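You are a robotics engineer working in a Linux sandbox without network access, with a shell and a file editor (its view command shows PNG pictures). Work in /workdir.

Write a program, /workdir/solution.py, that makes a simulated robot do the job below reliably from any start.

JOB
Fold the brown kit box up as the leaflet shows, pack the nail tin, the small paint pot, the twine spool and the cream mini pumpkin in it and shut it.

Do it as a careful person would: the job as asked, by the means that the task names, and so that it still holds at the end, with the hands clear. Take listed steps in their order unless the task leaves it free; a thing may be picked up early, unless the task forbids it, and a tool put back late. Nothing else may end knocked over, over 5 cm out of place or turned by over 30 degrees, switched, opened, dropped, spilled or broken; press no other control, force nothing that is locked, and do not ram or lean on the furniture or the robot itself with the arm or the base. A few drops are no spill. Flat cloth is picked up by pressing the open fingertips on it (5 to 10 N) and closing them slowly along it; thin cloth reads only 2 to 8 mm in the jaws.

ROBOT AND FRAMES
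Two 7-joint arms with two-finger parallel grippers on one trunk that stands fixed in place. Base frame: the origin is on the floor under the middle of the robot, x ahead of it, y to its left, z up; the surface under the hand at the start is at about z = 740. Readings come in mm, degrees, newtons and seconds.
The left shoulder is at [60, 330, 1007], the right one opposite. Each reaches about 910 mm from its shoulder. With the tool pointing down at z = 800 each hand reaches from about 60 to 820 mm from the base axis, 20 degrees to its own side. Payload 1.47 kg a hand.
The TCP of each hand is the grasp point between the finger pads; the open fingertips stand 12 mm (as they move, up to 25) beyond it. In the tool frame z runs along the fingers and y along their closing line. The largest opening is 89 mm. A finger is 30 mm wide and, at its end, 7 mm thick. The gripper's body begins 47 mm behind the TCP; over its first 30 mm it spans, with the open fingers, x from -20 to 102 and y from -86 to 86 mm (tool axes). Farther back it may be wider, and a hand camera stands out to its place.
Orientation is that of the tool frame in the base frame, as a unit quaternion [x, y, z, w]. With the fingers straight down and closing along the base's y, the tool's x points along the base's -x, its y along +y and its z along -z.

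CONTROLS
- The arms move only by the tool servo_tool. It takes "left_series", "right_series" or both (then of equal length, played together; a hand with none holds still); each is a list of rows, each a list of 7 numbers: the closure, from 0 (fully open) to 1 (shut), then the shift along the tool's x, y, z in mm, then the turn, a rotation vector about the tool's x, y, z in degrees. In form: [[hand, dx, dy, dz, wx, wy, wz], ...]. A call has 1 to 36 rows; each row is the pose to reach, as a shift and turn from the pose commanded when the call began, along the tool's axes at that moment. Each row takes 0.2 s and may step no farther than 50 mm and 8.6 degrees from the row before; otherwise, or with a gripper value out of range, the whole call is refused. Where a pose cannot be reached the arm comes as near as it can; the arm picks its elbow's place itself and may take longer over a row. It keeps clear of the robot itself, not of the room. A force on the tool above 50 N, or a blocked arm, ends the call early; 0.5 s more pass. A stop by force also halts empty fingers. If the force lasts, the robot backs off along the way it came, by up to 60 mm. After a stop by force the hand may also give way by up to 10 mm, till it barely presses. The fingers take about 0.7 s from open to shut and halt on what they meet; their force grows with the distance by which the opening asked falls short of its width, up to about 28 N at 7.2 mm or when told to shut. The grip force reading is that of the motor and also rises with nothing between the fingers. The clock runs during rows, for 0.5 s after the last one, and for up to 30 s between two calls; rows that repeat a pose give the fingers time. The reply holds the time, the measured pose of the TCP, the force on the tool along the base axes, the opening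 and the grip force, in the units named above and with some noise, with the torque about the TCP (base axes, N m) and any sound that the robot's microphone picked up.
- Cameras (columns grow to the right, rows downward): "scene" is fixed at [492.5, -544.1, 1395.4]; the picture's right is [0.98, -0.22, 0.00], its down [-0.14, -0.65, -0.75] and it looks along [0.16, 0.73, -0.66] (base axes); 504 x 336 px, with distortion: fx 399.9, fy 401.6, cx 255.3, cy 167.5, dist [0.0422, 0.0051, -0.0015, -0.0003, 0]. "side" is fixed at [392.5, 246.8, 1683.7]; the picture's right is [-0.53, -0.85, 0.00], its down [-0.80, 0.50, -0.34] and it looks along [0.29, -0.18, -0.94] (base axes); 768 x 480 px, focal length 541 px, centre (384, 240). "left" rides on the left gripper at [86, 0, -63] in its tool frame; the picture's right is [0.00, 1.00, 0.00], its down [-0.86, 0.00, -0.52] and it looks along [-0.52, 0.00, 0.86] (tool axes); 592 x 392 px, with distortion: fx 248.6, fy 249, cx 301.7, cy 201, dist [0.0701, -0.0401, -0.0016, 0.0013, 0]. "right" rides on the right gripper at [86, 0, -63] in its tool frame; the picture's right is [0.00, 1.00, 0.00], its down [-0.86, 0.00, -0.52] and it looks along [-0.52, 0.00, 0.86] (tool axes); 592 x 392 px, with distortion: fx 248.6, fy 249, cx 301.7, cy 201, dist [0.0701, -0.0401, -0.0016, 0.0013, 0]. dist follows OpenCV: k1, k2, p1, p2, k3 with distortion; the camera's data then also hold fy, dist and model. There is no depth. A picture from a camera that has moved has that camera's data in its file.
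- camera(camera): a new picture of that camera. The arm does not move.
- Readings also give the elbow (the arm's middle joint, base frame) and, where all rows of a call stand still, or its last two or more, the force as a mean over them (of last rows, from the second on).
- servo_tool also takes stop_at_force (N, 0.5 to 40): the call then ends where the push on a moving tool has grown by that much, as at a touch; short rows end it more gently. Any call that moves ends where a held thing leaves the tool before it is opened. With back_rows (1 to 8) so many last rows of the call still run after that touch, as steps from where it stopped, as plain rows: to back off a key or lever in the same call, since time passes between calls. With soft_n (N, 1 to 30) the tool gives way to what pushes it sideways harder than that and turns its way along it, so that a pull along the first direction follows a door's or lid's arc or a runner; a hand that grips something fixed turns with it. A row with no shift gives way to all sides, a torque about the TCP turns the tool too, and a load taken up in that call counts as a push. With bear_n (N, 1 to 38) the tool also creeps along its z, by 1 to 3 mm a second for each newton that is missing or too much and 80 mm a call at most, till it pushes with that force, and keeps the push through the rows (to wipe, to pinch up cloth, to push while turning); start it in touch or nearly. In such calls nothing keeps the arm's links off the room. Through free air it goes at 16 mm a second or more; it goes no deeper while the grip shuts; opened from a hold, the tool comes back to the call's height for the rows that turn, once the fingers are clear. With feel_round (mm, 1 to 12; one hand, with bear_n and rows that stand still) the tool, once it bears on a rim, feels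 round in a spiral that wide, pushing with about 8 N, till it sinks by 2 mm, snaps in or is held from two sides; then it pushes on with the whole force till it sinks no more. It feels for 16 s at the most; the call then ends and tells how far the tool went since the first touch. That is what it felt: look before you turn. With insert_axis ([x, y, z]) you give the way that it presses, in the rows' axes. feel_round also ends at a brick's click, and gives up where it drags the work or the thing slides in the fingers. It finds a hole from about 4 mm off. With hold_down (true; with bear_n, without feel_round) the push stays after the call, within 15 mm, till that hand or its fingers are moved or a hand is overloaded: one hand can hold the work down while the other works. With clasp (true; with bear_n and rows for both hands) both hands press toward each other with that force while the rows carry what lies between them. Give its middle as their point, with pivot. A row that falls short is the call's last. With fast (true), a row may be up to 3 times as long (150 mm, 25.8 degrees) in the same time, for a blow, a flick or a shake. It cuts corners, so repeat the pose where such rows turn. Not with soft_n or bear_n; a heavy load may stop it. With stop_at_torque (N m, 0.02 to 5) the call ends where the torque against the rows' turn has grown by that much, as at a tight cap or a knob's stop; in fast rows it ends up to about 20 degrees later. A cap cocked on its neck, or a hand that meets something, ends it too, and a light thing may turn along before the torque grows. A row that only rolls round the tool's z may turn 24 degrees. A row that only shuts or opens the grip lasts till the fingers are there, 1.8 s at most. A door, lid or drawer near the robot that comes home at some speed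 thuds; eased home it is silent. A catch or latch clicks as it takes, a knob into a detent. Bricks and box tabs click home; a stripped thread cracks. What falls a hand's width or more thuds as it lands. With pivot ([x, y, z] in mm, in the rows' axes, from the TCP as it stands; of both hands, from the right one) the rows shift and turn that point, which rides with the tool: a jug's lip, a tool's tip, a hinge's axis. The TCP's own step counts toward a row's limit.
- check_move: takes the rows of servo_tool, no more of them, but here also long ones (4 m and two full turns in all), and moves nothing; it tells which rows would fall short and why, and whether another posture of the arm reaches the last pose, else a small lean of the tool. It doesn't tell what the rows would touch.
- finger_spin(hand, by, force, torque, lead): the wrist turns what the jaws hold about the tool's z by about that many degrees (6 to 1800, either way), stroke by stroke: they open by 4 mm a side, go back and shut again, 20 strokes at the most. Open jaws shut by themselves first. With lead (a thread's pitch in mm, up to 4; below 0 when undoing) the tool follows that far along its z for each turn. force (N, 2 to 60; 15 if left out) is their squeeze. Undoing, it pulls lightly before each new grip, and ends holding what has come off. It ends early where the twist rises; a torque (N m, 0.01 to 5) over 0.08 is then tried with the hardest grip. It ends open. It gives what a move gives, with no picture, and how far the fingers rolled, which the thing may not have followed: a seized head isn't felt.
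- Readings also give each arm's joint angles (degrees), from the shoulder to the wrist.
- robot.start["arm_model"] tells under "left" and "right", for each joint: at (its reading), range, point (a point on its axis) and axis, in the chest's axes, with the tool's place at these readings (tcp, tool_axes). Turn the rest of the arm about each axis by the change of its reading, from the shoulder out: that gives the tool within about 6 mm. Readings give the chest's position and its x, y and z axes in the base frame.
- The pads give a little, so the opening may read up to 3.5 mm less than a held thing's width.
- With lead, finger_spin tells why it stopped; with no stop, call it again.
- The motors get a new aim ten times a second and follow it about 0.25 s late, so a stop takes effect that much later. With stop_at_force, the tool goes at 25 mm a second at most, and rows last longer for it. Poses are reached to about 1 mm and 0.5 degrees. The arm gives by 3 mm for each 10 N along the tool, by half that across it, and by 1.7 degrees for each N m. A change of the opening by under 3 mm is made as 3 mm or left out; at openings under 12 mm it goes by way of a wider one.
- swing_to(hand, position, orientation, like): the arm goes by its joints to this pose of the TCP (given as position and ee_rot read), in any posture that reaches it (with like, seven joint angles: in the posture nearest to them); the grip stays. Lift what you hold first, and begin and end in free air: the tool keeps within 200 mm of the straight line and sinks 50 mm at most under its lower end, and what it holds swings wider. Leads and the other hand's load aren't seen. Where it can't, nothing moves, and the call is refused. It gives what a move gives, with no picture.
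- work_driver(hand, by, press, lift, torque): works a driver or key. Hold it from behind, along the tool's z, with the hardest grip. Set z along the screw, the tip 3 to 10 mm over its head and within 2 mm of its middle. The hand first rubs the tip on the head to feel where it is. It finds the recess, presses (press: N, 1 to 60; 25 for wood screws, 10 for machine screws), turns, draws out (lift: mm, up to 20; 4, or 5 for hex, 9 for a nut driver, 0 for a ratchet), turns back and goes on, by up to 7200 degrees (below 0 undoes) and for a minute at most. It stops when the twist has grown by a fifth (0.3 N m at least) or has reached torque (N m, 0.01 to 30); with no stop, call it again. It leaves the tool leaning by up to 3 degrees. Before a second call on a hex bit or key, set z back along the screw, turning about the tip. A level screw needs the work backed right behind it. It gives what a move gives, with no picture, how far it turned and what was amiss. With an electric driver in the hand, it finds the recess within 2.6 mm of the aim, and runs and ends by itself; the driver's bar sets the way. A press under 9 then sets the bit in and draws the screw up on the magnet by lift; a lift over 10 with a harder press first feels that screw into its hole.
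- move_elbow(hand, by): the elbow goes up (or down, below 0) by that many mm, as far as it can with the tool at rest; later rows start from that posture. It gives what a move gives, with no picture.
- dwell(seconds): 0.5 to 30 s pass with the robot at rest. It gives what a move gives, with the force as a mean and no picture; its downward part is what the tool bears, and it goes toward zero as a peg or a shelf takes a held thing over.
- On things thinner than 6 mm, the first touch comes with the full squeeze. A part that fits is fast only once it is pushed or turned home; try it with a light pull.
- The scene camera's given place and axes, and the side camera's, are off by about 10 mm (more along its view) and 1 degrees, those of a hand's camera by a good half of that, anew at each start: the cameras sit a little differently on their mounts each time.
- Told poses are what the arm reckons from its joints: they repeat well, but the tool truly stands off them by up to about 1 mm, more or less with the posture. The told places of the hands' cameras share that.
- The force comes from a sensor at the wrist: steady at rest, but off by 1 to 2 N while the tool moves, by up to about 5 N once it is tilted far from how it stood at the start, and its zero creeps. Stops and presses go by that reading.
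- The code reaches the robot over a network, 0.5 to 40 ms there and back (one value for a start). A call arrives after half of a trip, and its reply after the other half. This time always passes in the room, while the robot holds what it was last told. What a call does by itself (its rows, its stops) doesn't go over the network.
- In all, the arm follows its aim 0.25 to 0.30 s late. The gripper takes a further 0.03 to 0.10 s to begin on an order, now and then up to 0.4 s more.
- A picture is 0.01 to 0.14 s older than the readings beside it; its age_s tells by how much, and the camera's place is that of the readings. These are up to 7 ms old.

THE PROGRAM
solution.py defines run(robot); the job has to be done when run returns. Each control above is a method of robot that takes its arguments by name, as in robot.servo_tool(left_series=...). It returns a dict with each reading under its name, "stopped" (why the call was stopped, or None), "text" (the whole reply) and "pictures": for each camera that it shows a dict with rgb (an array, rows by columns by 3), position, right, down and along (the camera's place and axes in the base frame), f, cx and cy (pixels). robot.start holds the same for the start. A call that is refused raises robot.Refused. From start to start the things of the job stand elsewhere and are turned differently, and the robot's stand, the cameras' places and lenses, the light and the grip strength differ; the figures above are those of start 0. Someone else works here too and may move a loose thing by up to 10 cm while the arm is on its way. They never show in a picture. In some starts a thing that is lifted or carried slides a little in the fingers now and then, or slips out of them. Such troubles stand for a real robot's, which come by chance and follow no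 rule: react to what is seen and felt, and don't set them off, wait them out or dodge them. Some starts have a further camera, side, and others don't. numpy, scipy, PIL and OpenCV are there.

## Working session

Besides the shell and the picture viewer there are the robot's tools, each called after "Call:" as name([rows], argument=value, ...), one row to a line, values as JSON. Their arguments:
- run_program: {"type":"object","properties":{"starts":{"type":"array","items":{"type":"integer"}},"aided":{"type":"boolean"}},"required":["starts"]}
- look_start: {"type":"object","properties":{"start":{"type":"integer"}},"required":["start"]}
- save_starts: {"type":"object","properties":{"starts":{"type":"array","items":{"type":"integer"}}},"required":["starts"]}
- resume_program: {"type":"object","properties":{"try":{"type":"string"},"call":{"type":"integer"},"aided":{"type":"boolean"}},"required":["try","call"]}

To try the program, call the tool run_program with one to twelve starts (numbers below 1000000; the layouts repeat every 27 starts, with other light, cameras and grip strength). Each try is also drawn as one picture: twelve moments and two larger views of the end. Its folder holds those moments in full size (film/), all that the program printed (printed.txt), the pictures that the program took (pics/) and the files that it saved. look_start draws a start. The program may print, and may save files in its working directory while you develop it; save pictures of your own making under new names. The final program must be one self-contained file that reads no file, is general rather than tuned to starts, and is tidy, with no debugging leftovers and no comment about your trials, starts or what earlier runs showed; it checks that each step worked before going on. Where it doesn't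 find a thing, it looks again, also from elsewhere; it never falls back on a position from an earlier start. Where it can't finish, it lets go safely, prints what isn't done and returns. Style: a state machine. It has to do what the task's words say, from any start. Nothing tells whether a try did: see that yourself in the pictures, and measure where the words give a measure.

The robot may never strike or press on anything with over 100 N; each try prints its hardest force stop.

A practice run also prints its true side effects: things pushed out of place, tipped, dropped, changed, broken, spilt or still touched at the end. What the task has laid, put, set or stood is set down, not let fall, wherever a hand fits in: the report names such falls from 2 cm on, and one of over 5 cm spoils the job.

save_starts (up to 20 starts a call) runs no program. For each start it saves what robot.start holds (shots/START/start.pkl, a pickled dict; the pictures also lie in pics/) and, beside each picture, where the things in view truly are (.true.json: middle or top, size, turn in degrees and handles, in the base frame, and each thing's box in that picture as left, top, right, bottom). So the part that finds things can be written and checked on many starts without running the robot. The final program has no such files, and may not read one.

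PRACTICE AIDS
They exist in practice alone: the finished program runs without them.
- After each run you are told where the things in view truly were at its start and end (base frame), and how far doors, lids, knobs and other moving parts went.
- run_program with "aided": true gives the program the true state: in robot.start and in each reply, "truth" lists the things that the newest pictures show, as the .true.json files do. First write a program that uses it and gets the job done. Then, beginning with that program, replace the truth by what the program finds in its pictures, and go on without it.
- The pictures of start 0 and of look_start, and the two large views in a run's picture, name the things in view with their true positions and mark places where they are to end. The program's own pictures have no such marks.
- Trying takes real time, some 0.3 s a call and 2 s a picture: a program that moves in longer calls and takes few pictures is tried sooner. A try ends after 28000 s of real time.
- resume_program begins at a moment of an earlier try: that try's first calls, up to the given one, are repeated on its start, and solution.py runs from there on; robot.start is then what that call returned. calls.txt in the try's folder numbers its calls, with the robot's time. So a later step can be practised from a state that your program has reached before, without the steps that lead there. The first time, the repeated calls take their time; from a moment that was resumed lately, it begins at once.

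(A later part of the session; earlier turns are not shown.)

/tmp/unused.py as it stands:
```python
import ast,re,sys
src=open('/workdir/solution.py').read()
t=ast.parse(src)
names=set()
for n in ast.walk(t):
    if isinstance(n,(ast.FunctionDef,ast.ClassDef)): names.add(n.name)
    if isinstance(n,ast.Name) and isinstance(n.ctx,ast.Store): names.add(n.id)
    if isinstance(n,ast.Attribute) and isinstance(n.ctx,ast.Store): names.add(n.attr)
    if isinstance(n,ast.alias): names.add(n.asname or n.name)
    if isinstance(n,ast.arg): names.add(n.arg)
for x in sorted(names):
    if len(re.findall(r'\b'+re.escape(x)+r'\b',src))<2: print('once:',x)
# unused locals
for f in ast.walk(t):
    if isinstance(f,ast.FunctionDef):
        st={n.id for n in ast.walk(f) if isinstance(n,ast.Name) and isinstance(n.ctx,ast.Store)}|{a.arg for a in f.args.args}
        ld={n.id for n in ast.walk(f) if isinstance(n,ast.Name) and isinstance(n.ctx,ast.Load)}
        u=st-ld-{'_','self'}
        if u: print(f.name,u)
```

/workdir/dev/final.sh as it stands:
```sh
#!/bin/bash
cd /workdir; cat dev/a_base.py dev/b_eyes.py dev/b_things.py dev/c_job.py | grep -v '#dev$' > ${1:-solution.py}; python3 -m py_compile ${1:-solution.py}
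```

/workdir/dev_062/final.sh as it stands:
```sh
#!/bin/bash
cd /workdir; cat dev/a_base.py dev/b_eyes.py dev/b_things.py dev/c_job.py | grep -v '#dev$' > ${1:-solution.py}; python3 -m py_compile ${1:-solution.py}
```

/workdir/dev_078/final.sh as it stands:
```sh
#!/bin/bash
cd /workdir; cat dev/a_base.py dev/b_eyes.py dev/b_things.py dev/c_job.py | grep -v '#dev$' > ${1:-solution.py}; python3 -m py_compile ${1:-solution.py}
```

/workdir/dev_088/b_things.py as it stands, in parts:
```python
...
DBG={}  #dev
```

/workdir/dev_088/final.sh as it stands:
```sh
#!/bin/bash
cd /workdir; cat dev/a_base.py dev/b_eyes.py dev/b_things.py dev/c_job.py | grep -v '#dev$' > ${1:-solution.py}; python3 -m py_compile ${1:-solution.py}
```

Call:
resume_program(try="088_start120", call=119, aided=true)

```text
start 120: the program ran to its end; ended at 300 s after 57 calls; force stops 0; side effects: none; picture: runs/091_start120/film.png
truly, at the start (base frame, mm): brown kit box middle [594.0, -2.0, 741.0], turned 21.0 degrees; nail tin middle [836.0, 32.0, 753.0], turned -34.0 degrees; brown kit box inside top [594.0, 0.0, 743.0], turned 21.0 degrees; small paint pot middle [761.0, 181.0, 757.0], turned 152.0 degrees; twine spool middle [831.0, -187.0, 757.0], turned 125.0 degrees; cream mini pumpkin middle [738.0, -250.0, 758.0], turned -85.0 degrees; brown kit box left front ear middle [529.0, -142.0, 741.0], turned to -0.0 degrees (shut 90.0, open 0.0); brown kit box left lid wing middle [426.0, 158.0, 741.0], turned to 0.0 degrees (shut 90.0, open 0.0); brown kit box inner wall middle [651.0, -151.0, 741.0], turned to 0.0 degrees (shut 90.0, open 0.0); brown kit box wall top middle [642.0, -126.0, 741.0], turned to -0.0 degrees (shut 90.0, open 0.0); brown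 kit box lid middle [521.0, 191.0, 741.0], turned to -0.0 degrees (shut 90.0, open 0.0); brown kit box lid flap middle [486.0, 281.0, 741.0], turned to 0.0 degrees (shut 90.0, open 0.0); brown kit box front wall middle [632.0, -101.0, 741.0], turned to -0.0 degrees (shut 90.0, open 0.0); brown kit box left back ear middle [453.0, 57.0, 741.0], turned to 0.0 degrees (shut 90.0, open 0.0); brown kit box back wall middle [556.0, 97.0, 741.0], turned to -0.0 degrees (shut 90.0, open 0.0); brown kit box right lid wing middle [613.0, 230.0, 741.0], turned to 0.0 degrees (shut 90.0, open 0.0)
truly, at the end (base frame, mm): brown kit box middle [494.0, -66.0, 742.0], turned 2.0 degrees; nail tin middle [836.0, 32.0, 753.0], turned -34.0 degrees; brown kit box inside top [494.0, -64.0, 743.0], turned 2.0 degrees; small paint pot middle [761.0, 181.0, 757.0], turned 152.0 degrees; twine spool middle [831.0, -187.0, 757.0], turned 125.0 degrees; cream mini pumpkin middle [738.0, -250.0, 758.0], turned -85.0 degrees; brown kit box wall top middle [496.0, -144.0, 790.0], turned to 81.2 degrees (shut 90.0, open 0.0); brown kit box front wall middle [496.0, -148.0, 766.0], turned to 89.5 degrees (shut 90.0, open 0.0); brown kit box inner wall middle [496.0, -141.0, 767.0], turned to 97.9 degrees (shut 90.0, open 0.0); brown kit box right back ear middle [553.0, 25.0, 766.0], turned to 66.8 degrees (shut 90.0, open 0.0); brown kit box lid middle [487.0, 140.0, 741.0], turned to 0.0 degrees (shut 90.0, open 0.0); brown kit box right lid wing middle [588.0, 146.0, 742.0], turned to 0.0 degrees (shut 90.0, open 0.0); brown kit box back wall middle [490.0, 40.0, 741.0], turned to -0.0 degrees (shut 90.0, open 0.0); brown kit box right side middle [581.0, -63.0, 766.0], turned to 88.8 degrees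 (shut 90.0, open 0.0); brown kit box left back ear middle [429.0, 21.0, 766.0], turned to 66.3 degrees (shut 90.0, open 0.0); brown kit box lid flap middle [484.0, 236.0, 742.0], turned to 0.0 degrees (shut 90.0, open 0.0)
truly, parts that move: brown kit box left front ear turns from 90 (shut) to 0 (open) degrees: -0 at the start, -1.5 to 146.3 on the way, 89.6 at the end; brown kit box left lid wing turns from 90 (shut) to 0 (open) degrees: 0 at the start, 0 to 0 on the way, 0 at the end; brown kit box inner wall turns from 90 (shut) to 0 (open) degrees: 0 at the start, 0 to 111.9 on the way, 97.9 at the end; brown kit box wall top turns from 90 (shut) to 0 (open) degrees: -0 at the start, -0 to 81.2 on the way, 81.2 at the end; brown kit box lid turns from 90 (shut) to 0 (open) degrees: -0 at the start, -0.1 to 0.1 on the way, 0 at the end; brown kit box lid flap turns from 90 (shut) to 0 (open) degrees: 0 at the start, 0 to 0 on the way, 0 at the end; brown kit box front wall turns from 90 (shut) to 0 (open) degrees: -0 at the start, -0 to 90.1 on the way, 89.5 at the end; brown kit box left back ear turns from 90 (shut) to 0 (open) degrees: 0 at the start, -1.5 to 145.5 on the way, 66.3 at the end
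```

```bash
cd /workdir; dev/final.sh; r=runs/$(ls runs | tail -1); echo $r; cut -c1-200 $r/log.txt; grep front_wall $r/moves.txt | cut -c1-110
```

```text
runs/091_start120
216s #4 look1 [495.3 -62.6] 1.4 met[48 50 49 66] sN=79 sF=74 | d[-1.3  0.7] -0.4 t0 sF=74 feN=83 feF=83 beF=84 
241s #21 look2 [495.7 -63. ] 1.5 met[52 53 48 68] sN=79 sF=74 front=48 | d[-1.7  0.1] -0.5 t0 sF=74 feN=83 feF=83 beF=84 front=45 top=1 inner=1 
256s #33 look3 [496.3 -66.6] 1.3 met[40 53 68 71] sN=91 sF=94 front=47 | d[-1.3  0.6] -0.3 t1 sN=92 sF=92 feF=88 beN=66 beF=65 top=1 inner=1 back=1 
!! 293 press_tabs_home:1153 heard: click, click
300s #57 look4 [496.1 -66.2] 2.2 met[64 46 39 61]  | d[-2.1  0.2] -0.2 t0 sF=89 feN=90 feF=90 beN=66 beF=67 front=90 top=81 inner=98 
The box is folded, packed and shut.
10 front_wall:1067 servo 225.7 |F [ -77.1 -196.6   89.4] F[-0.1 -0.2 -0.1] w40.3 q[-102   45   89  146  -10   
11 front_wall:1068 servo 228.1 |F [ -77.1 -159.3   -6.8] F[-0.1 -0.5 -0.1] w40.3 q[-80  48  66 148 -14  24  -5
12 front_wall:1069 servo 231.7 |F [-18.7 -65.  101.7] F[ 0.7 -1.9 -0.5] w40.3 q[-72  42  82 138  -5  30   9] |
13 front_wall:1070 dwell 234.2 |F [-19.  -65.  101.8] F[ 0.7 -1.7  0.2] w40.3 q[-72  42  82 138  -5  30   9] |
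14 front_wall:1071 servo 236.0 |F [ -48.5 -135.2   67.6] F[-0.2 -0.7 -0.4] w40.3 q[-84  45  81 144 -10  32   2
15 front_wall:1072 servo 237.1 |F [ -48.2 -168.1  105.8] F[-0.  -0.4 -0.4] w40.3 q[-94  45  89 142  -8  42   1
```

```bash
cd /workdir; dev/final.sh; cp solution.py dev/fallback_092.py; diff dev/fallback_088.py solution.py; python3 /tmp/unused.py; grep -c "dev\b\|DBG\|Dev\|truth\|open(" solution.py
```

```text
1046c1046
<         """Lifts the front wall by its overhanging corner and creases it."""
---
>         """Lifts the front wall by its overhanging corner, with the finger clear of the table's edge, and creases it."""
1047a1048,1049
>         on_table = self.eyes.edge.from_base(self.box.to_base(-175 * V))[0]
>         corner = -np.clip(on_table + 27 + 4 * self.failures["front_wall"], 70, 86)
1050c1052
<             across = np.interp(angle, [20, 60], [-70, -20])
---
>             across = np.interp(angle, [20, 60], [corner, -20])
once: run
0
```

Call:
run_program(starts=[131,132,133,134,135,136,137,138,139,140,141,142])

```text
start 131: the program ran to its end; ended at 604 s after 376 calls; force stops 0; side effects: none; picture: runs/092_start131/film.png
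truly, at the start (base frame, mm): brown kit box middle [538.0, 95.0, 741.0], turned 142.0 degrees; nail tin middle [775.0, 65.0, 753.0], turned 27.0 degrees; brown kit box inside top [537.0, 93.0, 743.0], turned 142.0 degrees; small paint pot middle [701.0, -55.0, 757.0], turned 93.0 degrees; twine spool middle [719.0, -201.0, 757.0], turned -156.0 degrees; cream mini pumpkin middle [832.0, -14.0, 758.0], turned -83.0 degrees; brown kit box lid flap middle [353.0, -144.0, 741.0], turned to 0.0 degrees (shut 90.0, open 0.0); brown kit box left lid wing middle [489.0, -132.0, 741.0], turned to 0.0 degrees (shut 90.0, open 0.0); brown kit box lid middle [411.0, -68.0, 741.0], turned to -0.0 degrees (shut 90.0, open 0.0); brown kit box right side middle [450.0, 162.0, 741.0], turned to 0.0 degrees (shut 90.0, open 0.0); brown kit box right front ear middle [516.0, 247.0, 741.0], turned to -0.0 degrees (shut 90.0, open 0.0); brown kit box right back ear middle [386.0, 79.0, 741.0], turned to 0.0 degrees (shut 90.0, open 0.0); brown kit box left back ear middle [561.0, -56.0, 741.0], turned to 0.0 degrees (shut 90.0, open 0.0); brown kit box right lid wing middle [330.0, -9.0, 741.0], turned to 0.0 degrees (shut 90.0, open 0.0); brown kit box back wall middle [473.0, 11.0, 741.0], turned to -0.0 degrees (shut 90.0, open 0.0); brown kit box front wall middle [603.0, 178.0, 741.0], turned to -0.0 degrees (shut 90.0, open 0.0)
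truly, at the end (base frame, mm): brown kit box inside top [509.0, 69.0, 743.0], turned 180.0 degrees; brown kit box wall top middle [509.0, 149.0, 790.0], turned to 81.1 degrees (shut 90.0, open 0.0); brown kit box front wall middle [509.0, 152.0, 766.0], turned to 89.5 degrees (shut 90.0, open 0.0); brown kit box inner wall middle [509.0, 145.0, 767.0], turned to 97.9 degrees (shut 90.0, open 0.0); brown kit box lid flap middle [509.0, 142.0, 766.0], turned to 89.3 degrees (shut 90.0, open 0.0); brown kit box lid middle [509.0, 66.0, 788.0], turned to 91.1 degrees (shut 90.0, open 0.0); brown kit box back wall middle [509.0, -11.0, 766.0], turned to 90.2 degrees (shut 90.0, open 0.0); brown kit box left lid wing middle [592.0, 68.0, 769.0], turned to 87.7 degrees (shut 90.0, open 0.0); brown kit box left side middle [596.0, 70.0, 766.0], turned to 89.4 degrees (shut 90.0, open 0.0); brown kit box right lid wing middle [426.0, 69.0, 769.0], turned to 87.8 degrees (shut 90.0, open 0.0); brown kit box right side middle [422.0, 71.0, 766.0], turned to 89.9 degrees (shut 90.0, open 0.0); stake side middle [585.0, 500.0, 769.0], turned -90.0 degrees; wheel rack middle [585.0, 530.0, 748.0], turned -90.0 degrees; large wheel middle [527.0, 560.0, 775.0], turned 180.0 degrees; small wheel middle [637.0, 560.0, 769.0], turned 0.0 degrees; wagon pumpkin middle [745.0, 530.0, 766.0], turned -90.0 degrees
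truly, parts that move: brown kit box lid flap turns from 90 (shut) to 0 (open) degrees: 0 at the start, 0 to 139.3 on the way, 89.3 at the end; brown kit box left lid wing turns from 90 (shut) to 0 (open) degrees: 0 at the start, 0 to 126.4 on the way, 87.7 at the end; brown kit box lid turns from 90 (shut) to 0 (open) degrees: -0 at the start, -1.5 to 91.1 on the way, 91.1 at the end; brown kit box right side turns from 90 (shut) to 0 (open) degrees: 0 at the start, 0 to 135.9 on the way, 89.9 at the end; brown kit box right front ear turns from 90 (shut) to 0 (open) degrees: -0 at the start, -3 to 146.5 on the way, 89.6 at the end; brown kit box right back ear turns from 90 (shut) to 0 (open) degrees: 0 at the start, -3 to 165.2 on the way, 94.4 at the end; brown kit box left back ear turns from 90 (shut) to 0 (open) degrees: 0 at the start, -1.5 to 172 on the way, 94.7 at the end; brown kit box right lid wing turns from 90 (shut) to 0 (open) degrees: 0 at the start, -0.1 to 126.7 on the way, 87.8 at the end
The box is folded, packed and shut.

start 132: the program ran to its end; ended at 581 s after 351 calls; force stops 0; side effects: none; picture: runs/092_start132/film.png
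truly, at the start (base frame, mm): brown kit box middle [615.0, 147.0, 741.0], turned -178.0 degrees; nail tin middle [812.0, 201.0, 753.0], turned -84.0 degrees; brown kit box inside top [615.0, 145.0, 743.0], turned -178.0 degrees; small paint pot middle [793.0, -8.0, 757.0], turned 178.0 degrees; twine spool middle [828.0, -145.0, 757.0], turned -32.0 degrees; cream mini pumpkin middle [827.0, -230.0, 758.0], turned -163.0 degrees; brown kit box right side middle [504.0, 144.0, 741.0], turned to 0.0 degrees (shut 90.0, open 0.0); brown kit box right front ear middle [501.0, 251.0, 741.0], turned to -0.0 degrees (shut 90.0, open 0.0); brown kit box right back ear middle [507.0, 38.0, 741.0], turned to 0.0 degrees (shut 90.0, open 0.0); brown kit box front wall middle [612.0, 252.0, 741.0], turned to -0.0 degrees (shut 90.0, open 0.0); brown kit box wall top middle [611.0, 280.0, 741.0], turned to -0.0 degrees (shut 90.0, open 0.0); napkin holder middle [630.0, -605.0, 774.0], turned -90.0 degrees; brown kit box inner wall middle [611.0, 307.0, 741.0], turned to 0.0 degrees (shut 90.0, open 0.0); brown kit box back wall middle [618.0, 41.0, 741.0], turned to -0.0 degrees (shut 90.0, open 0.0); brown kit box right lid wing middle [520.0, -65.0, 741.0], turned to 0.0 degrees (shut 90.0, open 0.0); brown kit box left side middle [725.0, 150.0, 741.0], turned to 0.0 degrees (shut 90.0, open 0.0)
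truly, at the end (base frame, mm): brown kit box inside top [512.0, 67.0, 743.0], turned 180.0 degrees; brown kit box wall top middle [512.0, 147.0, 790.0], turned to 82.3 degrees (shut 90.0, open 0.0); brown kit box front wall middle [512.0, 151.0, 766.0], turned to 89.5 degrees (shut 90.0, open 0.0); brown kit box inner wall middle [512.0, 144.0, 767.0], turned to 96.8 degrees (shut 90.0, open 0.0); brown kit box lid flap middle [512.0, 140.0, 766.0], turned to 89.1 degrees (shut 90.0, open 0.0); brown kit box lid middle [512.0, 64.0, 788.0], turned to 91.2 degrees (shut 90.0, open 0.0); brown kit box back wall middle [511.0, -13.0, 766.0], turned to 90.2 degrees (shut 90.0, open 0.0); brown kit box left lid wing middle [594.0, 67.0, 769.0], turned to 87.7 degrees (shut 90.0, open 0.0); brown kit box left side middle [598.0, 69.0, 766.0], turned to 89.4 degrees (shut 90.0, open 0.0); brown kit box right lid wing middle [429.0, 67.0, 769.0], turned to 87.8 degrees (shut 90.0, open 0.0); brown kit box right side middle [425.0, 69.0, 766.0], turned to 89.9 degrees (shut 90.0, open 0.0); stake side middle [635.0, 500.0, 769.0], turned -90.0 degrees; wheel rack middle [635.0, 530.0, 748.0], turned -90.0 degrees; large wheel middle [577.0, 560.0, 775.0], turned 180.0 degrees; small wheel middle [687.0, 560.0, 769.0], turned 0.0 degrees
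truly, parts that move: brown kit box right side turns from 90 (shut) to 0 (open) degrees: 0 at the start, 0 to 135.6 on the way, 89.9 at the end; brown kit box right front ear turns from 90 (shut) to 0 (open) degrees: -0 at the start, -2.5 to 146.1 on the way, 89.6 at the end; brown kit box right back ear turns from 90 (shut) to 0 (open) degrees: 0 at the start, -2.5 to 165.5 on the way, 93 at the end; brown kit box front wall turns from 90 (shut) to 0 (open) degrees: -0 at the start, -0 to 90.3 on the way, 89.5 at the end; brown kit box wall top turns from 90 (shut) to 0 (open) degrees: -0 at the start, -0 to 84.3 on the way, 82.3 at the end; brown kit box inner wall turns from 90 (shut) to 0 (open) degrees: 0 at the start, 0 to 110.9 on the way, 96.8 at the end; brown kit box back wall turns from 90 (shut) to 0 (open) degrees: -0 at the start, -0.3 to 90.7 on the way, 90.2 at the end; brown kit box right lid wing turns from 90 (shut) to 0 (open) degrees: 0 at the start, 0 to 126.7 on the way, 87.8 at the end
The box is folded, packed and shut.

start 133: the program ran to its end; ended at 602 s after 364 calls; force stops 0; side effects: none; picture: runs/092_start133/film.png
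truly, at the start (base frame, mm): brown kit box middle [545.0, 226.0, 741.0], turned -164.0 degrees; nail tin middle [775.0, 431.0, 753.0], turned -168.0 degrees; brown kit box inside top [545.0, 225.0, 743.0], turned -164.0 degrees; small paint pot middle [769.0, 177.0, 757.0], turned -26.0 degrees; twine spool middle [803.0, -49.0, 757.0], turned 100.0 degrees; cream mini pumpkin middle [783.0, 38.0, 758.0], turned 161.0 degrees; brown kit box wall top middle [508.0, 354.0, 741.0], turned to -0.0 degrees (shut 90.0, open 0.0); brown kit box inner wall middle [501.0, 380.0, 741.0], turned to 0.0 degrees (shut 90.0, open 0.0); brown kit box front wall middle [516.0, 328.0, 741.0], turned to -0.0 degrees (shut 90.0, open 0.0); brown kit box right front ear middle [409.0, 299.0, 741.0], turned to -0.0 degrees (shut 90.0, open 0.0); brown kit box left front ear middle [622.0, 360.0, 741.0], turned to -0.0 degrees (shut 90.0, open 0.0); brown kit box right side middle [439.0, 196.0, 741.0], turned to 0.0 degrees (shut 90.0, open 0.0); brown kit box right lid wing middle [506.0, -3.0, 741.0], turned to 0.0 degrees (shut 90.0, open 0.0); brown kit box left side middle [651.0, 257.0, 741.0], turned to 0.0 degrees (shut 90.0, open 0.0); brown kit box lid flap middle [628.0, -64.0, 741.0], turned to 0.0 degrees (shut 90.0, open 0.0); brown kit box back wall middle [574.0, 125.0, 741.0], turned to -0.0 degrees (shut 90.0, open 0.0)
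truly, at the end (base frame, mm): brown kit box inside top [509.0, 65.0, 743.0], turned 179.0 degrees; brown kit box wall top middle [511.0, 146.0, 790.0], turned to 79.6 degrees (shut 90.0, open 0.0); brown kit box front wall middle [511.0, 149.0, 766.0], turned to 89.5 degrees (shut 90.0, open 0.0); brown kit box inner wall middle [511.0, 142.0, 767.0], turned to 99.5 degrees (shut 90.0, open 0.0); brown kit box lid flap middle [511.0, 139.0, 767.0], turned to 90.1 degrees (shut 90.0, open 0.0); brown kit box lid middle [509.0, 63.0, 788.0], turned to 90.3 degrees (shut 90.0, open 0.0); brown kit box back wall middle [508.0, -14.0, 766.0], turned to 90.7 degrees (shut 90.0, open 0.0); brown kit box left lid wing middle [592.0, 64.0, 770.0], turned to 87.7 degrees (shut 90.0, open 0.0); brown kit box left side middle [596.0, 65.0, 766.0], turned to 89.3 degrees (shut 90.0, open 0.0); brown kit box right lid wing middle [427.0, 67.0, 770.0], turned to 87.8 degrees (shut 90.0, open 0.0); brown kit box right side middle [423.0, 69.0, 766.0], turned to 89.9 degrees (shut 90.0, open 0.0); napkin holder middle [580.0, -455.0, 774.0], turned -90.0 degrees; kit box leaflet middle [968.0, 109.0, 873.0], turned -87.0 degrees
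truly, parts that move: brown kit box wall top turns from 90 (shut) to 0 (open) degrees: -0 at the start, -0 to 82 on the way, 79.6 at the end; brown kit box inner wall turns from 90 (shut) to 0 (open) degrees: 0 at the start, 0 to 111.1 on the way, 99.5 at the end; brown kit box front wall turns from 90 (shut) to 0 (open) degrees: -0 at the start, -0 to 90.2 on the way, 89.5 at the end; brown kit box right front ear turns from 90 (shut) to 0 (open) degrees: -0 at the start, -0 to 146.4 on the way, 89.6 at the end; brown kit box left front ear turns from 90 (shut) to 0 (open) degrees: -0 at the start, -1.7 to 145.8 on the way, 89.6 at the end; brown kit box right side turns from 90 (shut) to 0 (open) degrees: 0 at the start, 0 to 133.8 on the way, 89.9 at the end; brown kit box right lid wing turns from 90 (shut) to 0 (open) degrees: 0 at the start, -0.3 to 126.3 on the way, 87.8 at the end; brown kit box left side turns from 90 (shut) to 0 (open) degrees: 0 at the start, 0 to 135.7 on the way, 89.3 at the end
The box is folded, packed and shut.

start 134: the program ran to its end; ended at 622 s after 366 calls; force stops 0; side effects: none; picture: runs/092_start134/film.png
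truly, at the start (base frame, mm): brown kit box middle [536.0, 78.0, 741.0], turned 159.0 degrees; nail tin middle [750.0, 350.0, 753.0], turned -143.0 degrees; brown kit box inside top [535.0, 76.0, 743.0], turned 159.0 degrees; small paint pot middle [775.0, 268.0, 757.0], turned 60.0 degrees; twine spool middle [825.0, 107.0, 757.0], turned 172.0 degrees; cream mini pumpkin middle [798.0, 10.0, 758.0], turned 7.0 degrees; brown kit box back wall middle [497.0, -21.0, 741.0], turned to -0.0 degrees (shut 90.0, open 0.0); brown kit box lid middle [460.0, -114.0, 741.0], turned to -0.0 degrees (shut 90.0, open 0.0); brown kit box right back ear middle [394.0, 20.0, 741.0], turned to 0.0 degrees (shut 90.0, open 0.0); brown kit box right lid wing middle [366.0, -80.0, 741.0], turned to 0.0 degrees (shut 90.0, open 0.0); brown kit box left back ear middle [600.0, -61.0, 741.0], turned to 0.0 degrees (shut 90.0, open 0.0); brown kit box left lid wing middle [552.0, -154.0, 741.0], turned to 0.0 degrees (shut 90.0, open 0.0); brown kit box lid flap middle [425.0, -204.0, 741.0], turned to 0.0 degrees (shut 90.0, open 0.0); brown kit box right side middle [433.0, 118.0, 741.0], turned to -0.0 degrees (shut 90.0, open 0.0); brown kit box right front ear middle [472.0, 218.0, 741.0], turned to -0.0 degrees (shut 90.0, open 0.0); brown kit box left side middle [639.0, 37.0, 741.0], turned to -0.0 degrees (shut 90.0, open 0.0)
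truly, at the end (base frame, mm): brown kit box middle [508.0, 71.0, 741.0], turned -180.0 degrees; brown kit box inside top [508.0, 70.0, 743.0], turned -180.0 degrees; brown kit box wall top middle [508.0, 150.0, 790.0], turned to 81.9 degrees (shut 90.0, open 0.0); brown kit box lid flap middle [508.0, 143.0, 769.0], turned to 90.2 degrees (shut 90.0, open 0.0); brown kit box front wall middle [508.0, 153.0, 766.0], turned to 89.5 degrees (shut 90.0, open 0.0); brown kit box inner wall middle [508.0, 146.0, 767.0], turned to 97.1 degrees (shut 90.0, open 0.0); brown kit box lid middle [508.0, 67.0, 789.0], turned to 90.1 degrees (shut 90.0, open 0.0); brown kit box back wall middle [509.0, -10.0, 766.0], turned to 90.3 degrees (shut 90.0, open 0.0); brown kit box left lid wing middle [591.0, 70.0, 771.0], turned to 87.7 degrees (shut 90.0, open 0.0); brown kit box left side middle [595.0, 72.0, 766.0], turned to 89.2 degrees (shut 90.0, open 0.0); brown kit box right lid wing middle [426.0, 69.0, 771.0], turned to 87.8 degrees (shut 90.0, open 0.0); brown kit box right side middle [422.0, 71.0, 766.0], turned to 89.7 degrees (shut 90.0, open 0.0); napkin holder middle [580.0, -455.0, 774.0], turned -90.0 degrees; kit box leaflet middle [980.0, 162.0, 873.0], turned -90.0 degrees
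truly, parts that move: brown kit box back wall turns from 90 (shut) to 0 (open) degrees: -0 at the start, -0.2 to 90.8 on the way, 90.3 at the end; brown kit box lid turns from 90 (shut) to 0 (open) degrees: -0 at the start, -1.8 to 90.1 on the way, 90.1 at the end; brown kit box right back ear turns from 90 (shut) to 0 (open) degrees: 0 at the start, 0 to 171.2 on the way, 97.2 at the end; brown kit box right lid wing turns from 90 (shut) to 0 (open) degrees: 0 at the start, 0 to 126.4 on the way, 87.8 at the end; brown kit box left back ear turns from 90 (shut) to 0 (open) degrees: 0 at the start, -1.8 to 168.8 on the way, 97 at the end; brown kit box left lid wing turns from 90 (shut) to 0 (open) degrees: 0 at the start, 0 to 126.6 on the way, 87.7 at the end; brown kit box lid flap turns from 90 (shut) to 0 (open) degrees: 0 at the start, 0 to 139.9 on the way, 90.2 at the end; brown kit box right side turns from 90 (shut) to 0 (open) degrees: -0 at the start, -0 to 134.1 on the way, 89.7 at the end
The box is folded, packed and shut.

start 135: the program ran to its end; ended at 611 s after 372 calls; force stops 0; side effects: none; picture: runs/092_start135/film.png
truly, at the start (base frame, mm): brown kit box middle [584.0, 162.0, 741.0], turned 154.0 degrees; nail tin middle [778.0, 329.0, 753.0], turned -77.0 degrees; brown kit box inside top [584.0, 160.0, 743.0], turned 154.0 degrees; small paint pot middle [748.0, 50.0, 757.0], turned 87.0 degrees; twine spool middle [813.0, 159.0, 757.0], turned 169.0 degrees; cream mini pumpkin middle [835.0, -13.0, 758.0], turned -25.0 degrees; brown kit box lid flap middle [452.0, -110.0, 741.0], turned to 0.0 degrees (shut 90.0, open 0.0); brown kit box lid middle [494.0, -24.0, 741.0], turned to -0.0 degrees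 (shut 90.0, open 0.0); brown kit box left lid wing middle [583.0, -70.0, 741.0], turned to 0.0 degrees (shut 90.0, open 0.0); brown kit box right front ear middle [532.0, 307.0, 741.0], turned to -0.0 degrees (shut 90.0, open 0.0); brown kit box right lid wing middle [402.0, 18.0, 741.0], turned to 0.0 degrees (shut 90.0, open 0.0); brown kit box back wall middle [538.0, 67.0, 741.0], turned to -0.0 degrees (shut 90.0, open 0.0); brown kit box left back ear middle [638.0, 19.0, 741.0], turned to 0.0 degrees (shut 90.0, open 0.0); brown kit box right side middle [485.0, 210.0, 741.0], turned to 0.0 degrees (shut 90.0, open 0.0); brown kit box inner wall middle [655.0, 306.0, 741.0], turned to -0.0 degrees (shut 90.0, open 0.0); brown kit box wall top middle [643.0, 282.0, 741.0], turned to -0.0 degrees (shut 90.0, open 0.0)
truly, at the end (base frame, mm): brown kit box middle [511.0, 73.0, 741.0], turned 179.0 degrees; brown kit box inside top [511.0, 71.0, 743.0], turned 179.0 degrees; brown kit box wall top middle [512.0, 151.0, 790.0], turned to 78.9 degrees (shut 90.0, open 0.0); brown kit box front wall middle [512.0, 154.0, 766.0], turned to 89.5 degrees (shut 90.0, open 0.0); brown kit box inner wall middle [512.0, 147.0, 767.0], turned to 100.1 degrees (shut 90.0, open 0.0); brown kit box lid flap middle [512.0, 143.0, 768.0], turned to 88.1 degrees (shut 90.0, open 0.0); brown kit box lid middle [510.0, 67.0, 788.0], turned to 91.9 degrees (shut 90.0, open 0.0); brown kit box back wall middle [509.0, -9.0, 766.0], turned to 88.9 degrees (shut 90.0, open 0.0); brown kit box left lid wing middle [593.0, 68.0, 770.0], turned to 87.7 degrees (shut 90.0, open 0.0); brown kit box left side middle [597.0, 71.0, 766.0], turned to 89.3 degrees (shut 90.0, open 0.0);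 brown kit box right lid wing middle [428.0, 71.0, 770.0], turned to 87.8 degrees (shut 90.0, open 0.0); brown kit box right side middle [424.0, 74.0, 766.0], turned to 89.6 degrees (shut 90.0, open 0.0); napkin holder middle [630.0, -505.0, 774.0], turned -90.0 degrees; stake side middle [635.0, 600.0, 769.0], turned -90.0 degrees
truly, parts that move: brown kit box lid flap turns from 90 (shut) to 0 (open) degrees: 0 at the start, 0 to 139.4 on the way, 88.1 at the end; brown kit box lid turns from 90 (shut) to 0 (open) degrees: -0 at the start, -2.3 to 91.9 on the way, 91.9 at the end; brown kit box left lid wing turns from 90 (shut) to 0 (open) degrees: 0 at the start, 0 to 126.8 on the way, 87.7 at the end; brown kit box right front ear turns from 90 (shut) to 0 (open) degrees: -0 at the start, -1.5 to 146.1 on the way, 89.6 at the end; brown kit box right lid wing turns from 90 (shut) to 0 (open) degrees: 0 at the start, -0.6 to 126.4 on the way, 87.8 at the end; brown kit box back wall turns from 90 (shut) to 0 (open) degrees: -0 at the start, -0.6 to 90.8 on the way, 88.9 at the end; brown kit box left back ear turns from 90 (shut) to 0 (open) degrees: 0 at the start, -1.6 to 170.2 on the way, 91.5 at the end; brown kit box right side turns from 90 (shut) to 0 (open) degrees: 0 at the start, 0 to 135 on the way, 89.6 at the end
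Trouble in pick: the cream mini pumpkin is no longer where it was
The box is folded, packed and shut.

start 136: the program ran to its end; ended at 604 s after 349 calls; force stops 0; side effects: none; picture: runs/092_start136/film.png
truly, at the start (base frame, mm): brown kit box middle [566.0, 70.0, 741.0], turned -10.0 degrees; nail tin middle [787.0, 191.0, 753.0], turned 19.0 degrees; brown kit box inside top [566.0, 72.0, 743.0], turned -10.0 degrees; small paint pot middle [813.0, 27.0, 757.0], turned -53.0 degrees; twine spool middle [768.0, -116.0, 757.0], turned 27.0 degrees; cream mini pumpkin middle [606.0, -188.0, 758.0], turned 150.0 degrees; brown kit box left back ear middle [476.0, 193.0, 741.0], turned to 0.0 degrees (shut 90.0, open 0.0); brown kit box left side middle [457.0, 90.0, 741.0], turned to 0.0 degrees (shut 90.0, open 0.0); brown kit box inner wall middle [537.0, -87.0, 741.0], turned to 0.0 degrees (shut 90.0, open 0.0); brown kit box left front ear middle [438.0, -16.0, 741.0], turned to -0.0 degrees (shut 90.0, open 0.0); brown kit box wall top middle [542.0, -61.0, 741.0], turned to -0.0 degrees (shut 90.0, open 0.0); brown kit box back wall middle [585.0, 174.0, 741.0], turned to -0.0 degrees (shut 90.0, open 0.0); brown kit box left lid wing middle [504.0, 294.0, 741.0], turned to 0.0 degrees (shut 90.0, open 0.0); brown kit box front wall middle [547.0, -34.0, 741.0], turned to -0.0 degrees (shut 90.0, open 0.0); brown kit box lid middle [603.0, 273.0, 741.0], turned to 0.0 degrees (shut 90.0, open 0.0); brown kit box right front ear middle [655.0, -55.0, 741.0], turned to -0.0 degrees (shut 90.0, open 0.0)
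truly, at the end (base frame, mm): brown kit box inside top [507.0, -58.0, 743.0], turned 0.0 degrees; brown kit box wall top middle [508.0, -138.0, 790.0], turned to 80.1 degrees (shut 90.0, open 0.0); brown kit box front wall middle [508.0, -141.0, 766.0], turned to 89.5 degrees (shut 90.0, open 0.0); brown kit box inner wall middle [508.0, -134.0, 767.0], turned to 98.9 degrees (shut 90.0, open 0.0); brown kit box lid flap middle [508.0, -131.0, 768.0], turned to 89.6 degrees (shut 90.0, open 0.0); brown kit box lid middle [507.0, -55.0, 788.0], turned to 90.6 degrees (shut 90.0, open 0.0); brown kit box back wall middle [507.0, 22.0, 766.0], turned to 90.2 degrees (shut 90.0, open 0.0); brown kit box right lid wing middle [590.0, -57.0, 770.0], turned to 87.7 degrees (shut 90.0, open 0.0); brown kit box right side middle [594.0, -59.0, 766.0], turned to 89.3 degrees (shut 90.0, open 0.0); brown kit box left lid wing middle [425.0, -58.0, 770.0], turned to 87.8 degrees (shut 90.0, open 0.0); brown kit box left side middle [421.0, -60.0, 766.0], turned to 89.9 degrees (shut 90.0, open 0.0); stake side middle [585.0, 450.0, 769.0], turned -90.0 degrees; wheel rack middle [585.0, 480.0, 748.0], turned -90.0 degrees; large wheel middle [527.0, 510.0, 775.0], turned 180.0 degrees; small wheel middle [637.0, 510.0, 769.0], turned 0.0 degrees; kit box leaflet middle [959.0, -79.0, 873.0], turned -90.0 degrees
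truly, parts that move: brown kit box left back ear turns from 90 (shut) to 0 (open) degrees: 0 at the start, -0.1 to 163.4 on the way, 94 at the end; brown kit box left side turns from 90 (shut) to 0 (open) degrees: 0 at the start, 0 to 132.3 on the way, 89.9 at the end; brown kit box inner wall turns from 90 (shut) to 0 (open) degrees: 0 at the start, 0 to 111.3 on the way, 98.9 at the end; brown kit box left front ear turns from 90 (shut) to 0 (open) degrees: -0 at the start, -0 to 146.6 on the way, 89.6 at the end; brown kit box wall top turns from 90 (shut) to 0 (open) degrees: -0 at the start, -0 to 82.5 on the way, 80.1 at the end; brown kit box back wall turns from 90 (shut) to 0 (open) degrees: -0 at the start, -0.3 to 90.7 on the way, 90.2 at the end; brown kit box left lid wing turns from 90 (shut) to 0 (open) degrees: 0 at the start, 0 to 126.5 on the way, 87.8 at the end; brown kit box front wall turns from 90 (shut) to 0 (open) degrees: -0 at the start, -0 to 90.1 on the way, 89.5 at the end
The box is folded, packed and shut.

start 137: the program ran to its end; ended at 614 s after 362 calls; force stops 0; side effects: none; picture: runs/092_start137/film.png
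truly, at the start (base frame, mm): brown kit box middle [596.0, 140.0, 741.0], turned 169.0 degrees; nail tin middle [722.0, 450.0, 753.0], turned 172.0 degrees; brown kit box inside top [595.0, 138.0, 743.0], turned 169.0 degrees; small paint pot middle [796.0, 221.0, 757.0], turned 12.0 degrees; twine spool middle [817.0, 28.0, 757.0], turned 148.0 degrees; cream mini pumpkin middle [782.0, -93.0, 758.0], turned 87.0 degrees; brown kit box right lid wing middle [457.0, -46.0, 741.0], turned to 0.0 degrees (shut 90.0, open 0.0); brown kit box lid middle [556.0, -63.0, 741.0], turned to 0.0 degrees (shut 90.0, open 0.0); brown kit box right back ear middle [467.0, 58.0, 741.0], turned to 0.0 degrees (shut 90.0, open 0.0); brown kit box lid flap middle [538.0, -157.0, 741.0], turned to 0.0 degrees (shut 90.0, open 0.0); brown kit box back wall middle [575.0, 36.0, 741.0], turned to -0.0 degrees (shut 90.0, open 0.0); brown kit box left lid wing middle [654.0, -85.0, 741.0], turned to 0.0 degrees (shut 90.0, open 0.0); brown kit box right side middle [487.0, 161.0, 741.0], turned to 0.0 degrees (shut 90.0, open 0.0); brown kit box left back ear middle [684.0, 15.0, 741.0], turned to 0.0 degrees (shut 90.0, open 0.0); brown kit box right front ear middle [508.0, 266.0, 741.0], turned to -0.0 degrees (shut 90.0, open 0.0); brown kit box inner wall middle [626.0, 297.0, 741.0], turned to 0.0 degrees (shut 90.0, open 0.0)
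truly, at the end (base frame, mm): brown kit box inside top [508.0, 66.0, 743.0], turned 179.0 degrees; brown kit box wall top middle [510.0, 146.0, 790.0], turned to 81.1 degrees (shut 90.0, open 0.0); brown kit box front wall middle [510.0, 149.0, 766.0], turned to 89.5 degrees (shut 90.0, open 0.0); brown kit box lid flap middle [510.0, 139.0, 768.0], turned to 90.4 degrees (shut 90.0, open 0.0); brown kit box inner wall middle [510.0, 142.0, 767.0], turned to 98.0 degrees (shut 90.0, open 0.0); brown kit box lid middle [508.0, 63.0, 789.0], turned to 90.0 degrees (shut 90.0, open 0.0); brown kit box back wall middle [506.0, -14.0, 766.0], turned to 90.7 degrees (shut 90.0, open 0.0); brown kit box left lid wing middle [591.0, 64.0, 770.0], turned to 87.7 degrees (shut 90.0, open 0.0); brown kit box left side middle [595.0, 66.0, 766.0], turned to 89.3 degrees (shut 90.0, open 0.0); brown kit box right lid wing middle [425.0, 68.0, 770.0], turned to 87.8 degrees (shut 90.0, open 0.0); brown kit box right side middle [422.0, 69.0, 766.0], turned to 89.6 degrees (shut 90.0, open 0.0); napkin holder middle [580.0, -455.0, 774.0], turned -90.0 degrees; kit box leaflet middle [971.0, 142.0, 873.0], turned -91.0 degrees
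truly, parts that move: brown kit box right lid wing turns from 90 (shut) to 0 (open) degrees: 0 at the start, 0 to 126.3 on the way, 87.8 at the end; brown kit box lid turns from 90 (shut) to 0 (open) degrees: 0 at the start, -2.1 to 90 on the way, 90 at the end; brown kit box right back ear turns from 90 (shut) to 0 (open) degrees: 0 at the start, -0.4 to 170.3 on the way, 96.5 at the end; brown kit box lid flap turns from 90 (shut) to 0 (open) degrees: 0 at the start, 0 to 139.6 on the way, 90.4 at the end; brown kit box back wall turns from 90 (shut) to 0 (open) degrees: -0 at the start, -0.9 to 90.8 on the way, 90.7 at the end; brown kit box left lid wing turns from 90 (shut) to 0 (open) degrees: 0 at the start, 0 to 126.2 on the way, 87.7 at the end; brown kit box right side turns from 90 (shut) to 0 (open) degrees: 0 at the start, 0 to 131.8 on the way, 89.6 at the end; brown kit box left back ear turns from 90 (shut) to 0 (open) degrees: 0 at the start, -1.3 to 169.8 on the way, 97.4 at the end
The box is folded, packed and shut.

start 138: the program ran to its end; ended at 633 s after 373 calls; force stops 0; side effects: none; picture: runs/092_start138/film.png
truly, at the start (base frame, mm): brown kit box middle [609.0, -6.0, 741.0], turned -5.0 degrees; nail tin middle [789.0, 147.0, 753.0], turned -27.0 degrees; brown kit box inside top [609.0, -4.0, 743.0], turned -5.0 degrees; small paint pot middle [821.0, 68.0, 757.0], turned 71.0 degrees; twine spool middle [809.0, -97.0, 757.0], turned -164.0 degrees; cream mini pumpkin middle [758.0, -210.0, 758.0], turned 36.0 degrees; brown kit box left back ear middle [509.0, 110.0, 741.0], turned to 0.0 degrees (shut 90.0, open 0.0); brown kit box left lid wing middle [529.0, 212.0, 741.0], turned to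 0.0 degrees (shut 90.0, open 0.0); brown kit box left front ear middle [488.0, -102.0, 741.0], turned to -0.0 degrees (shut 90.0, open 0.0); brown kit box left side middle [498.0, 5.0, 741.0], turned to 0.0 degrees (shut 90.0, open 0.0); brown kit box inner wall middle [593.0, -165.0, 741.0], turned to 0.0 degrees (shut 90.0, open 0.0); brown kit box back wall middle [619.0, 100.0, 741.0], turned to -0.0 degrees (shut 90.0, open 0.0); brown kit box wall top middle [596.0, -138.0, 741.0], turned to -0.0 degrees (shut 90.0, open 0.0); brown kit box lid middle [628.0, 200.0, 741.0], turned to 0.0 degrees (shut 90.0, open 0.0); brown kit box front wall middle [598.0, -111.0, 741.0], turned to -0.0 degrees (shut 90.0, open 0.0); brown kit box lid flap middle [638.0, 295.0, 741.0], turned to 0.0 degrees (shut 90.0, open 0.0)
truly, at the end (base frame, mm): brown kit box inside top [509.0, -67.0, 743.0], turned 0.0 degrees; brown kit box wall top middle [508.0, -147.0, 790.0], turned to 77.8 degrees (shut 90.0, open 0.0); brown kit box front wall middle [508.0, -151.0, 766.0], turned to 89.5 degrees (shut 90.0, open 0.0); brown kit box inner wall middle [508.0, -143.0, 767.0], turned to 101.2 degrees (shut 90.0, open 0.0); brown kit box lid flap middle [508.0, -140.0, 767.0], turned to 89.7 degrees (shut 90.0, open 0.0); brown kit box lid middle [509.0, -64.0, 788.0], turned to 90.7 degrees (shut 90.0, open 0.0); brown kit box back wall middle [509.0, 13.0, 766.0], turned to 90.5 degrees (shut 90.0, open 0.0); brown kit box right lid wing middle [591.0, -67.0, 769.0], turned to 87.7 degrees (shut 90.0, open 0.0); brown kit box right side middle [596.0, -69.0, 766.0], turned to 89.4 degrees (shut 90.0, open 0.0); brown kit box left lid wing middle [426.0, -67.0, 769.0], turned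 to 87.8 degrees (shut 90.0, open 0.0); brown kit box left side middle [422.0, -68.0, 766.0], turned to 89.7 degrees (shut 90.0, open 0.0); stake side middle [585.0, 450.0, 769.0], turned -90.0 degrees; wheel rack middle [585.0, 480.0, 748.0], turned -90.0 degrees; large wheel middle [527.0, 510.0, 775.0], turned 180.0 degrees; small wheel middle [637.0, 510.0, 769.0], turned 0.0 degrees; wagon pumpkin middle [745.0, 480.0, 766.0], turned -90.0 degrees
truly, parts that move: brown kit box left back ear turns from 90 (shut) to 0 (open) degrees: 0 at the start, -0.4 to 172 on the way, 97.7 at the end; brown kit box left lid wing turns from 90 (shut) to 0 (open) degrees: 0 at the start, 0 to 126.7 on the way, 87.8 at the end; brown kit box left front ear turns from 90 (shut) to 0 (open) degrees: -0 at the start, -0.4 to 146 on the way, 89.6 at the end; brown kit box left side turns from 90 (shut) to 0 (open) degrees: 0 at the start, 0 to 134.4 on the way, 89.7 at the end; brown kit box inner wall turns from 90 (shut) to 0 (open) degrees: 0 at the start, 0 to 112.9 on the way, 101.2 at the end; brown kit box back wall turns from 90 (shut) to 0 (open) degrees: -0 at the start, -0.3 to 90.7 on the way, 90.5 at the end; brown kit box wall top turns from 90 (shut) to 0 (open) degrees: -0 at the start, -0 to 80.4 on the way, 77.8 at the end; brown kit box lid turns from 90 (shut) to 0 (open) degrees: 0 at the start, -1.4 to 90.7 on the way, 90.7 at the end
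Trouble in pick: the small paint pot is no longer where it was
The box is folded, packed and shut.

start 139: the program ran to its end; ended at 665 s after 379 calls; force stops 0; side effects: none; picture: runs/092_start139/film.png
truly, at the start (base frame, mm): brown kit box middle [588.0, 112.0, 741.0], turned 175.0 degrees; nail tin middle [755.0, 387.0, 753.0], turned -47.0 degrees; brown kit box inside top [588.0, 110.0, 743.0], turned 175.0 degrees; small paint pot middle [804.0, 223.0, 757.0], turned -28.0 degrees; twine spool middle [806.0, 101.0, 757.0], turned -81.0 degrees; cream mini pumpkin middle [781.0, -18.0, 758.0], turned 113.0 degrees; brown kit box right lid wing middle [471.0, -89.0, 741.0], turned to 0.0 degrees (shut 90.0, open 0.0); brown kit box right back ear middle [469.0, 16.0, 741.0], turned to 0.0 degrees (shut 90.0, open 0.0); brown kit box lid middle [571.0, -94.0, 741.0], turned to 0.0 degrees (shut 90.0, open 0.0); brown kit box back wall middle [579.0, 7.0, 741.0], turned to -0.0 degrees (shut 90.0, open 0.0); brown kit box lid flap middle [564.0, -189.0, 741.0], turned to 0.0 degrees (shut 90.0, open 0.0); brown kit box right side middle [478.0, 121.0, 741.0], turned to 0.0 degrees (shut 90.0, open 0.0); brown kit box left lid wing middle [671.0, -105.0, 741.0], turned to 0.0 degrees (shut 90.0, open 0.0); brown kit box right front ear middle [486.0, 228.0, 741.0], turned to -0.0 degrees (shut 90.0, open 0.0); brown kit box inner wall middle [601.0, 272.0, 741.0], turned to 0.0 degrees (shut 90.0, open 0.0); brown kit box left back ear middle [690.0, -2.0, 741.0], turned to 0.0 degrees (shut 90.0, open 0.0)
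truly, at the end (base frame, mm): brown kit box inside top [508.0, 68.0, 743.0], turned -180.0 degrees; brown kit box wall top middle [507.0, 148.0, 790.0], turned to 82.2 degrees (shut 90.0, open 0.0); brown kit box front wall middle [507.0, 151.0, 766.0], turned to 89.5 degrees (shut 90.0, open 0.0); brown kit box lid flap middle [507.0, 141.0, 768.0], turned to 89.9 degrees (shut 90.0, open 0.0); brown kit box inner wall middle [507.0, 144.0, 767.0], turned to 96.9 degrees (shut 90.0, open 0.0); brown kit box lid middle [508.0, 65.0, 789.0], turned to 90.4 degrees (shut 90.0, open 0.0); brown kit box back wall middle [508.0, -12.0, 766.0], turned to 90.3 degrees (shut 90.0, open 0.0); brown kit box left lid wing middle [590.0, 68.0, 770.0], turned to 87.7 degrees (shut 90.0, open 0.0); brown kit box left side middle [594.0, 70.0, 766.0], turned to 89.3 degrees (shut 90.0, open 0.0); brown kit box right lid wing middle [425.0, 67.0, 770.0], turned to 87.8 degrees (shut 90.0, open 0.0); brown kit box right side middle [421.0, 69.0, 766.0], turned to 89.9 degrees (shut 90.0, open 0.0); napkin holder middle [580.0, -455.0, 774.0], turned -90.0 degrees; kit box leaflet middle [965.0, 97.0, 873.0], turned -91.0 degrees
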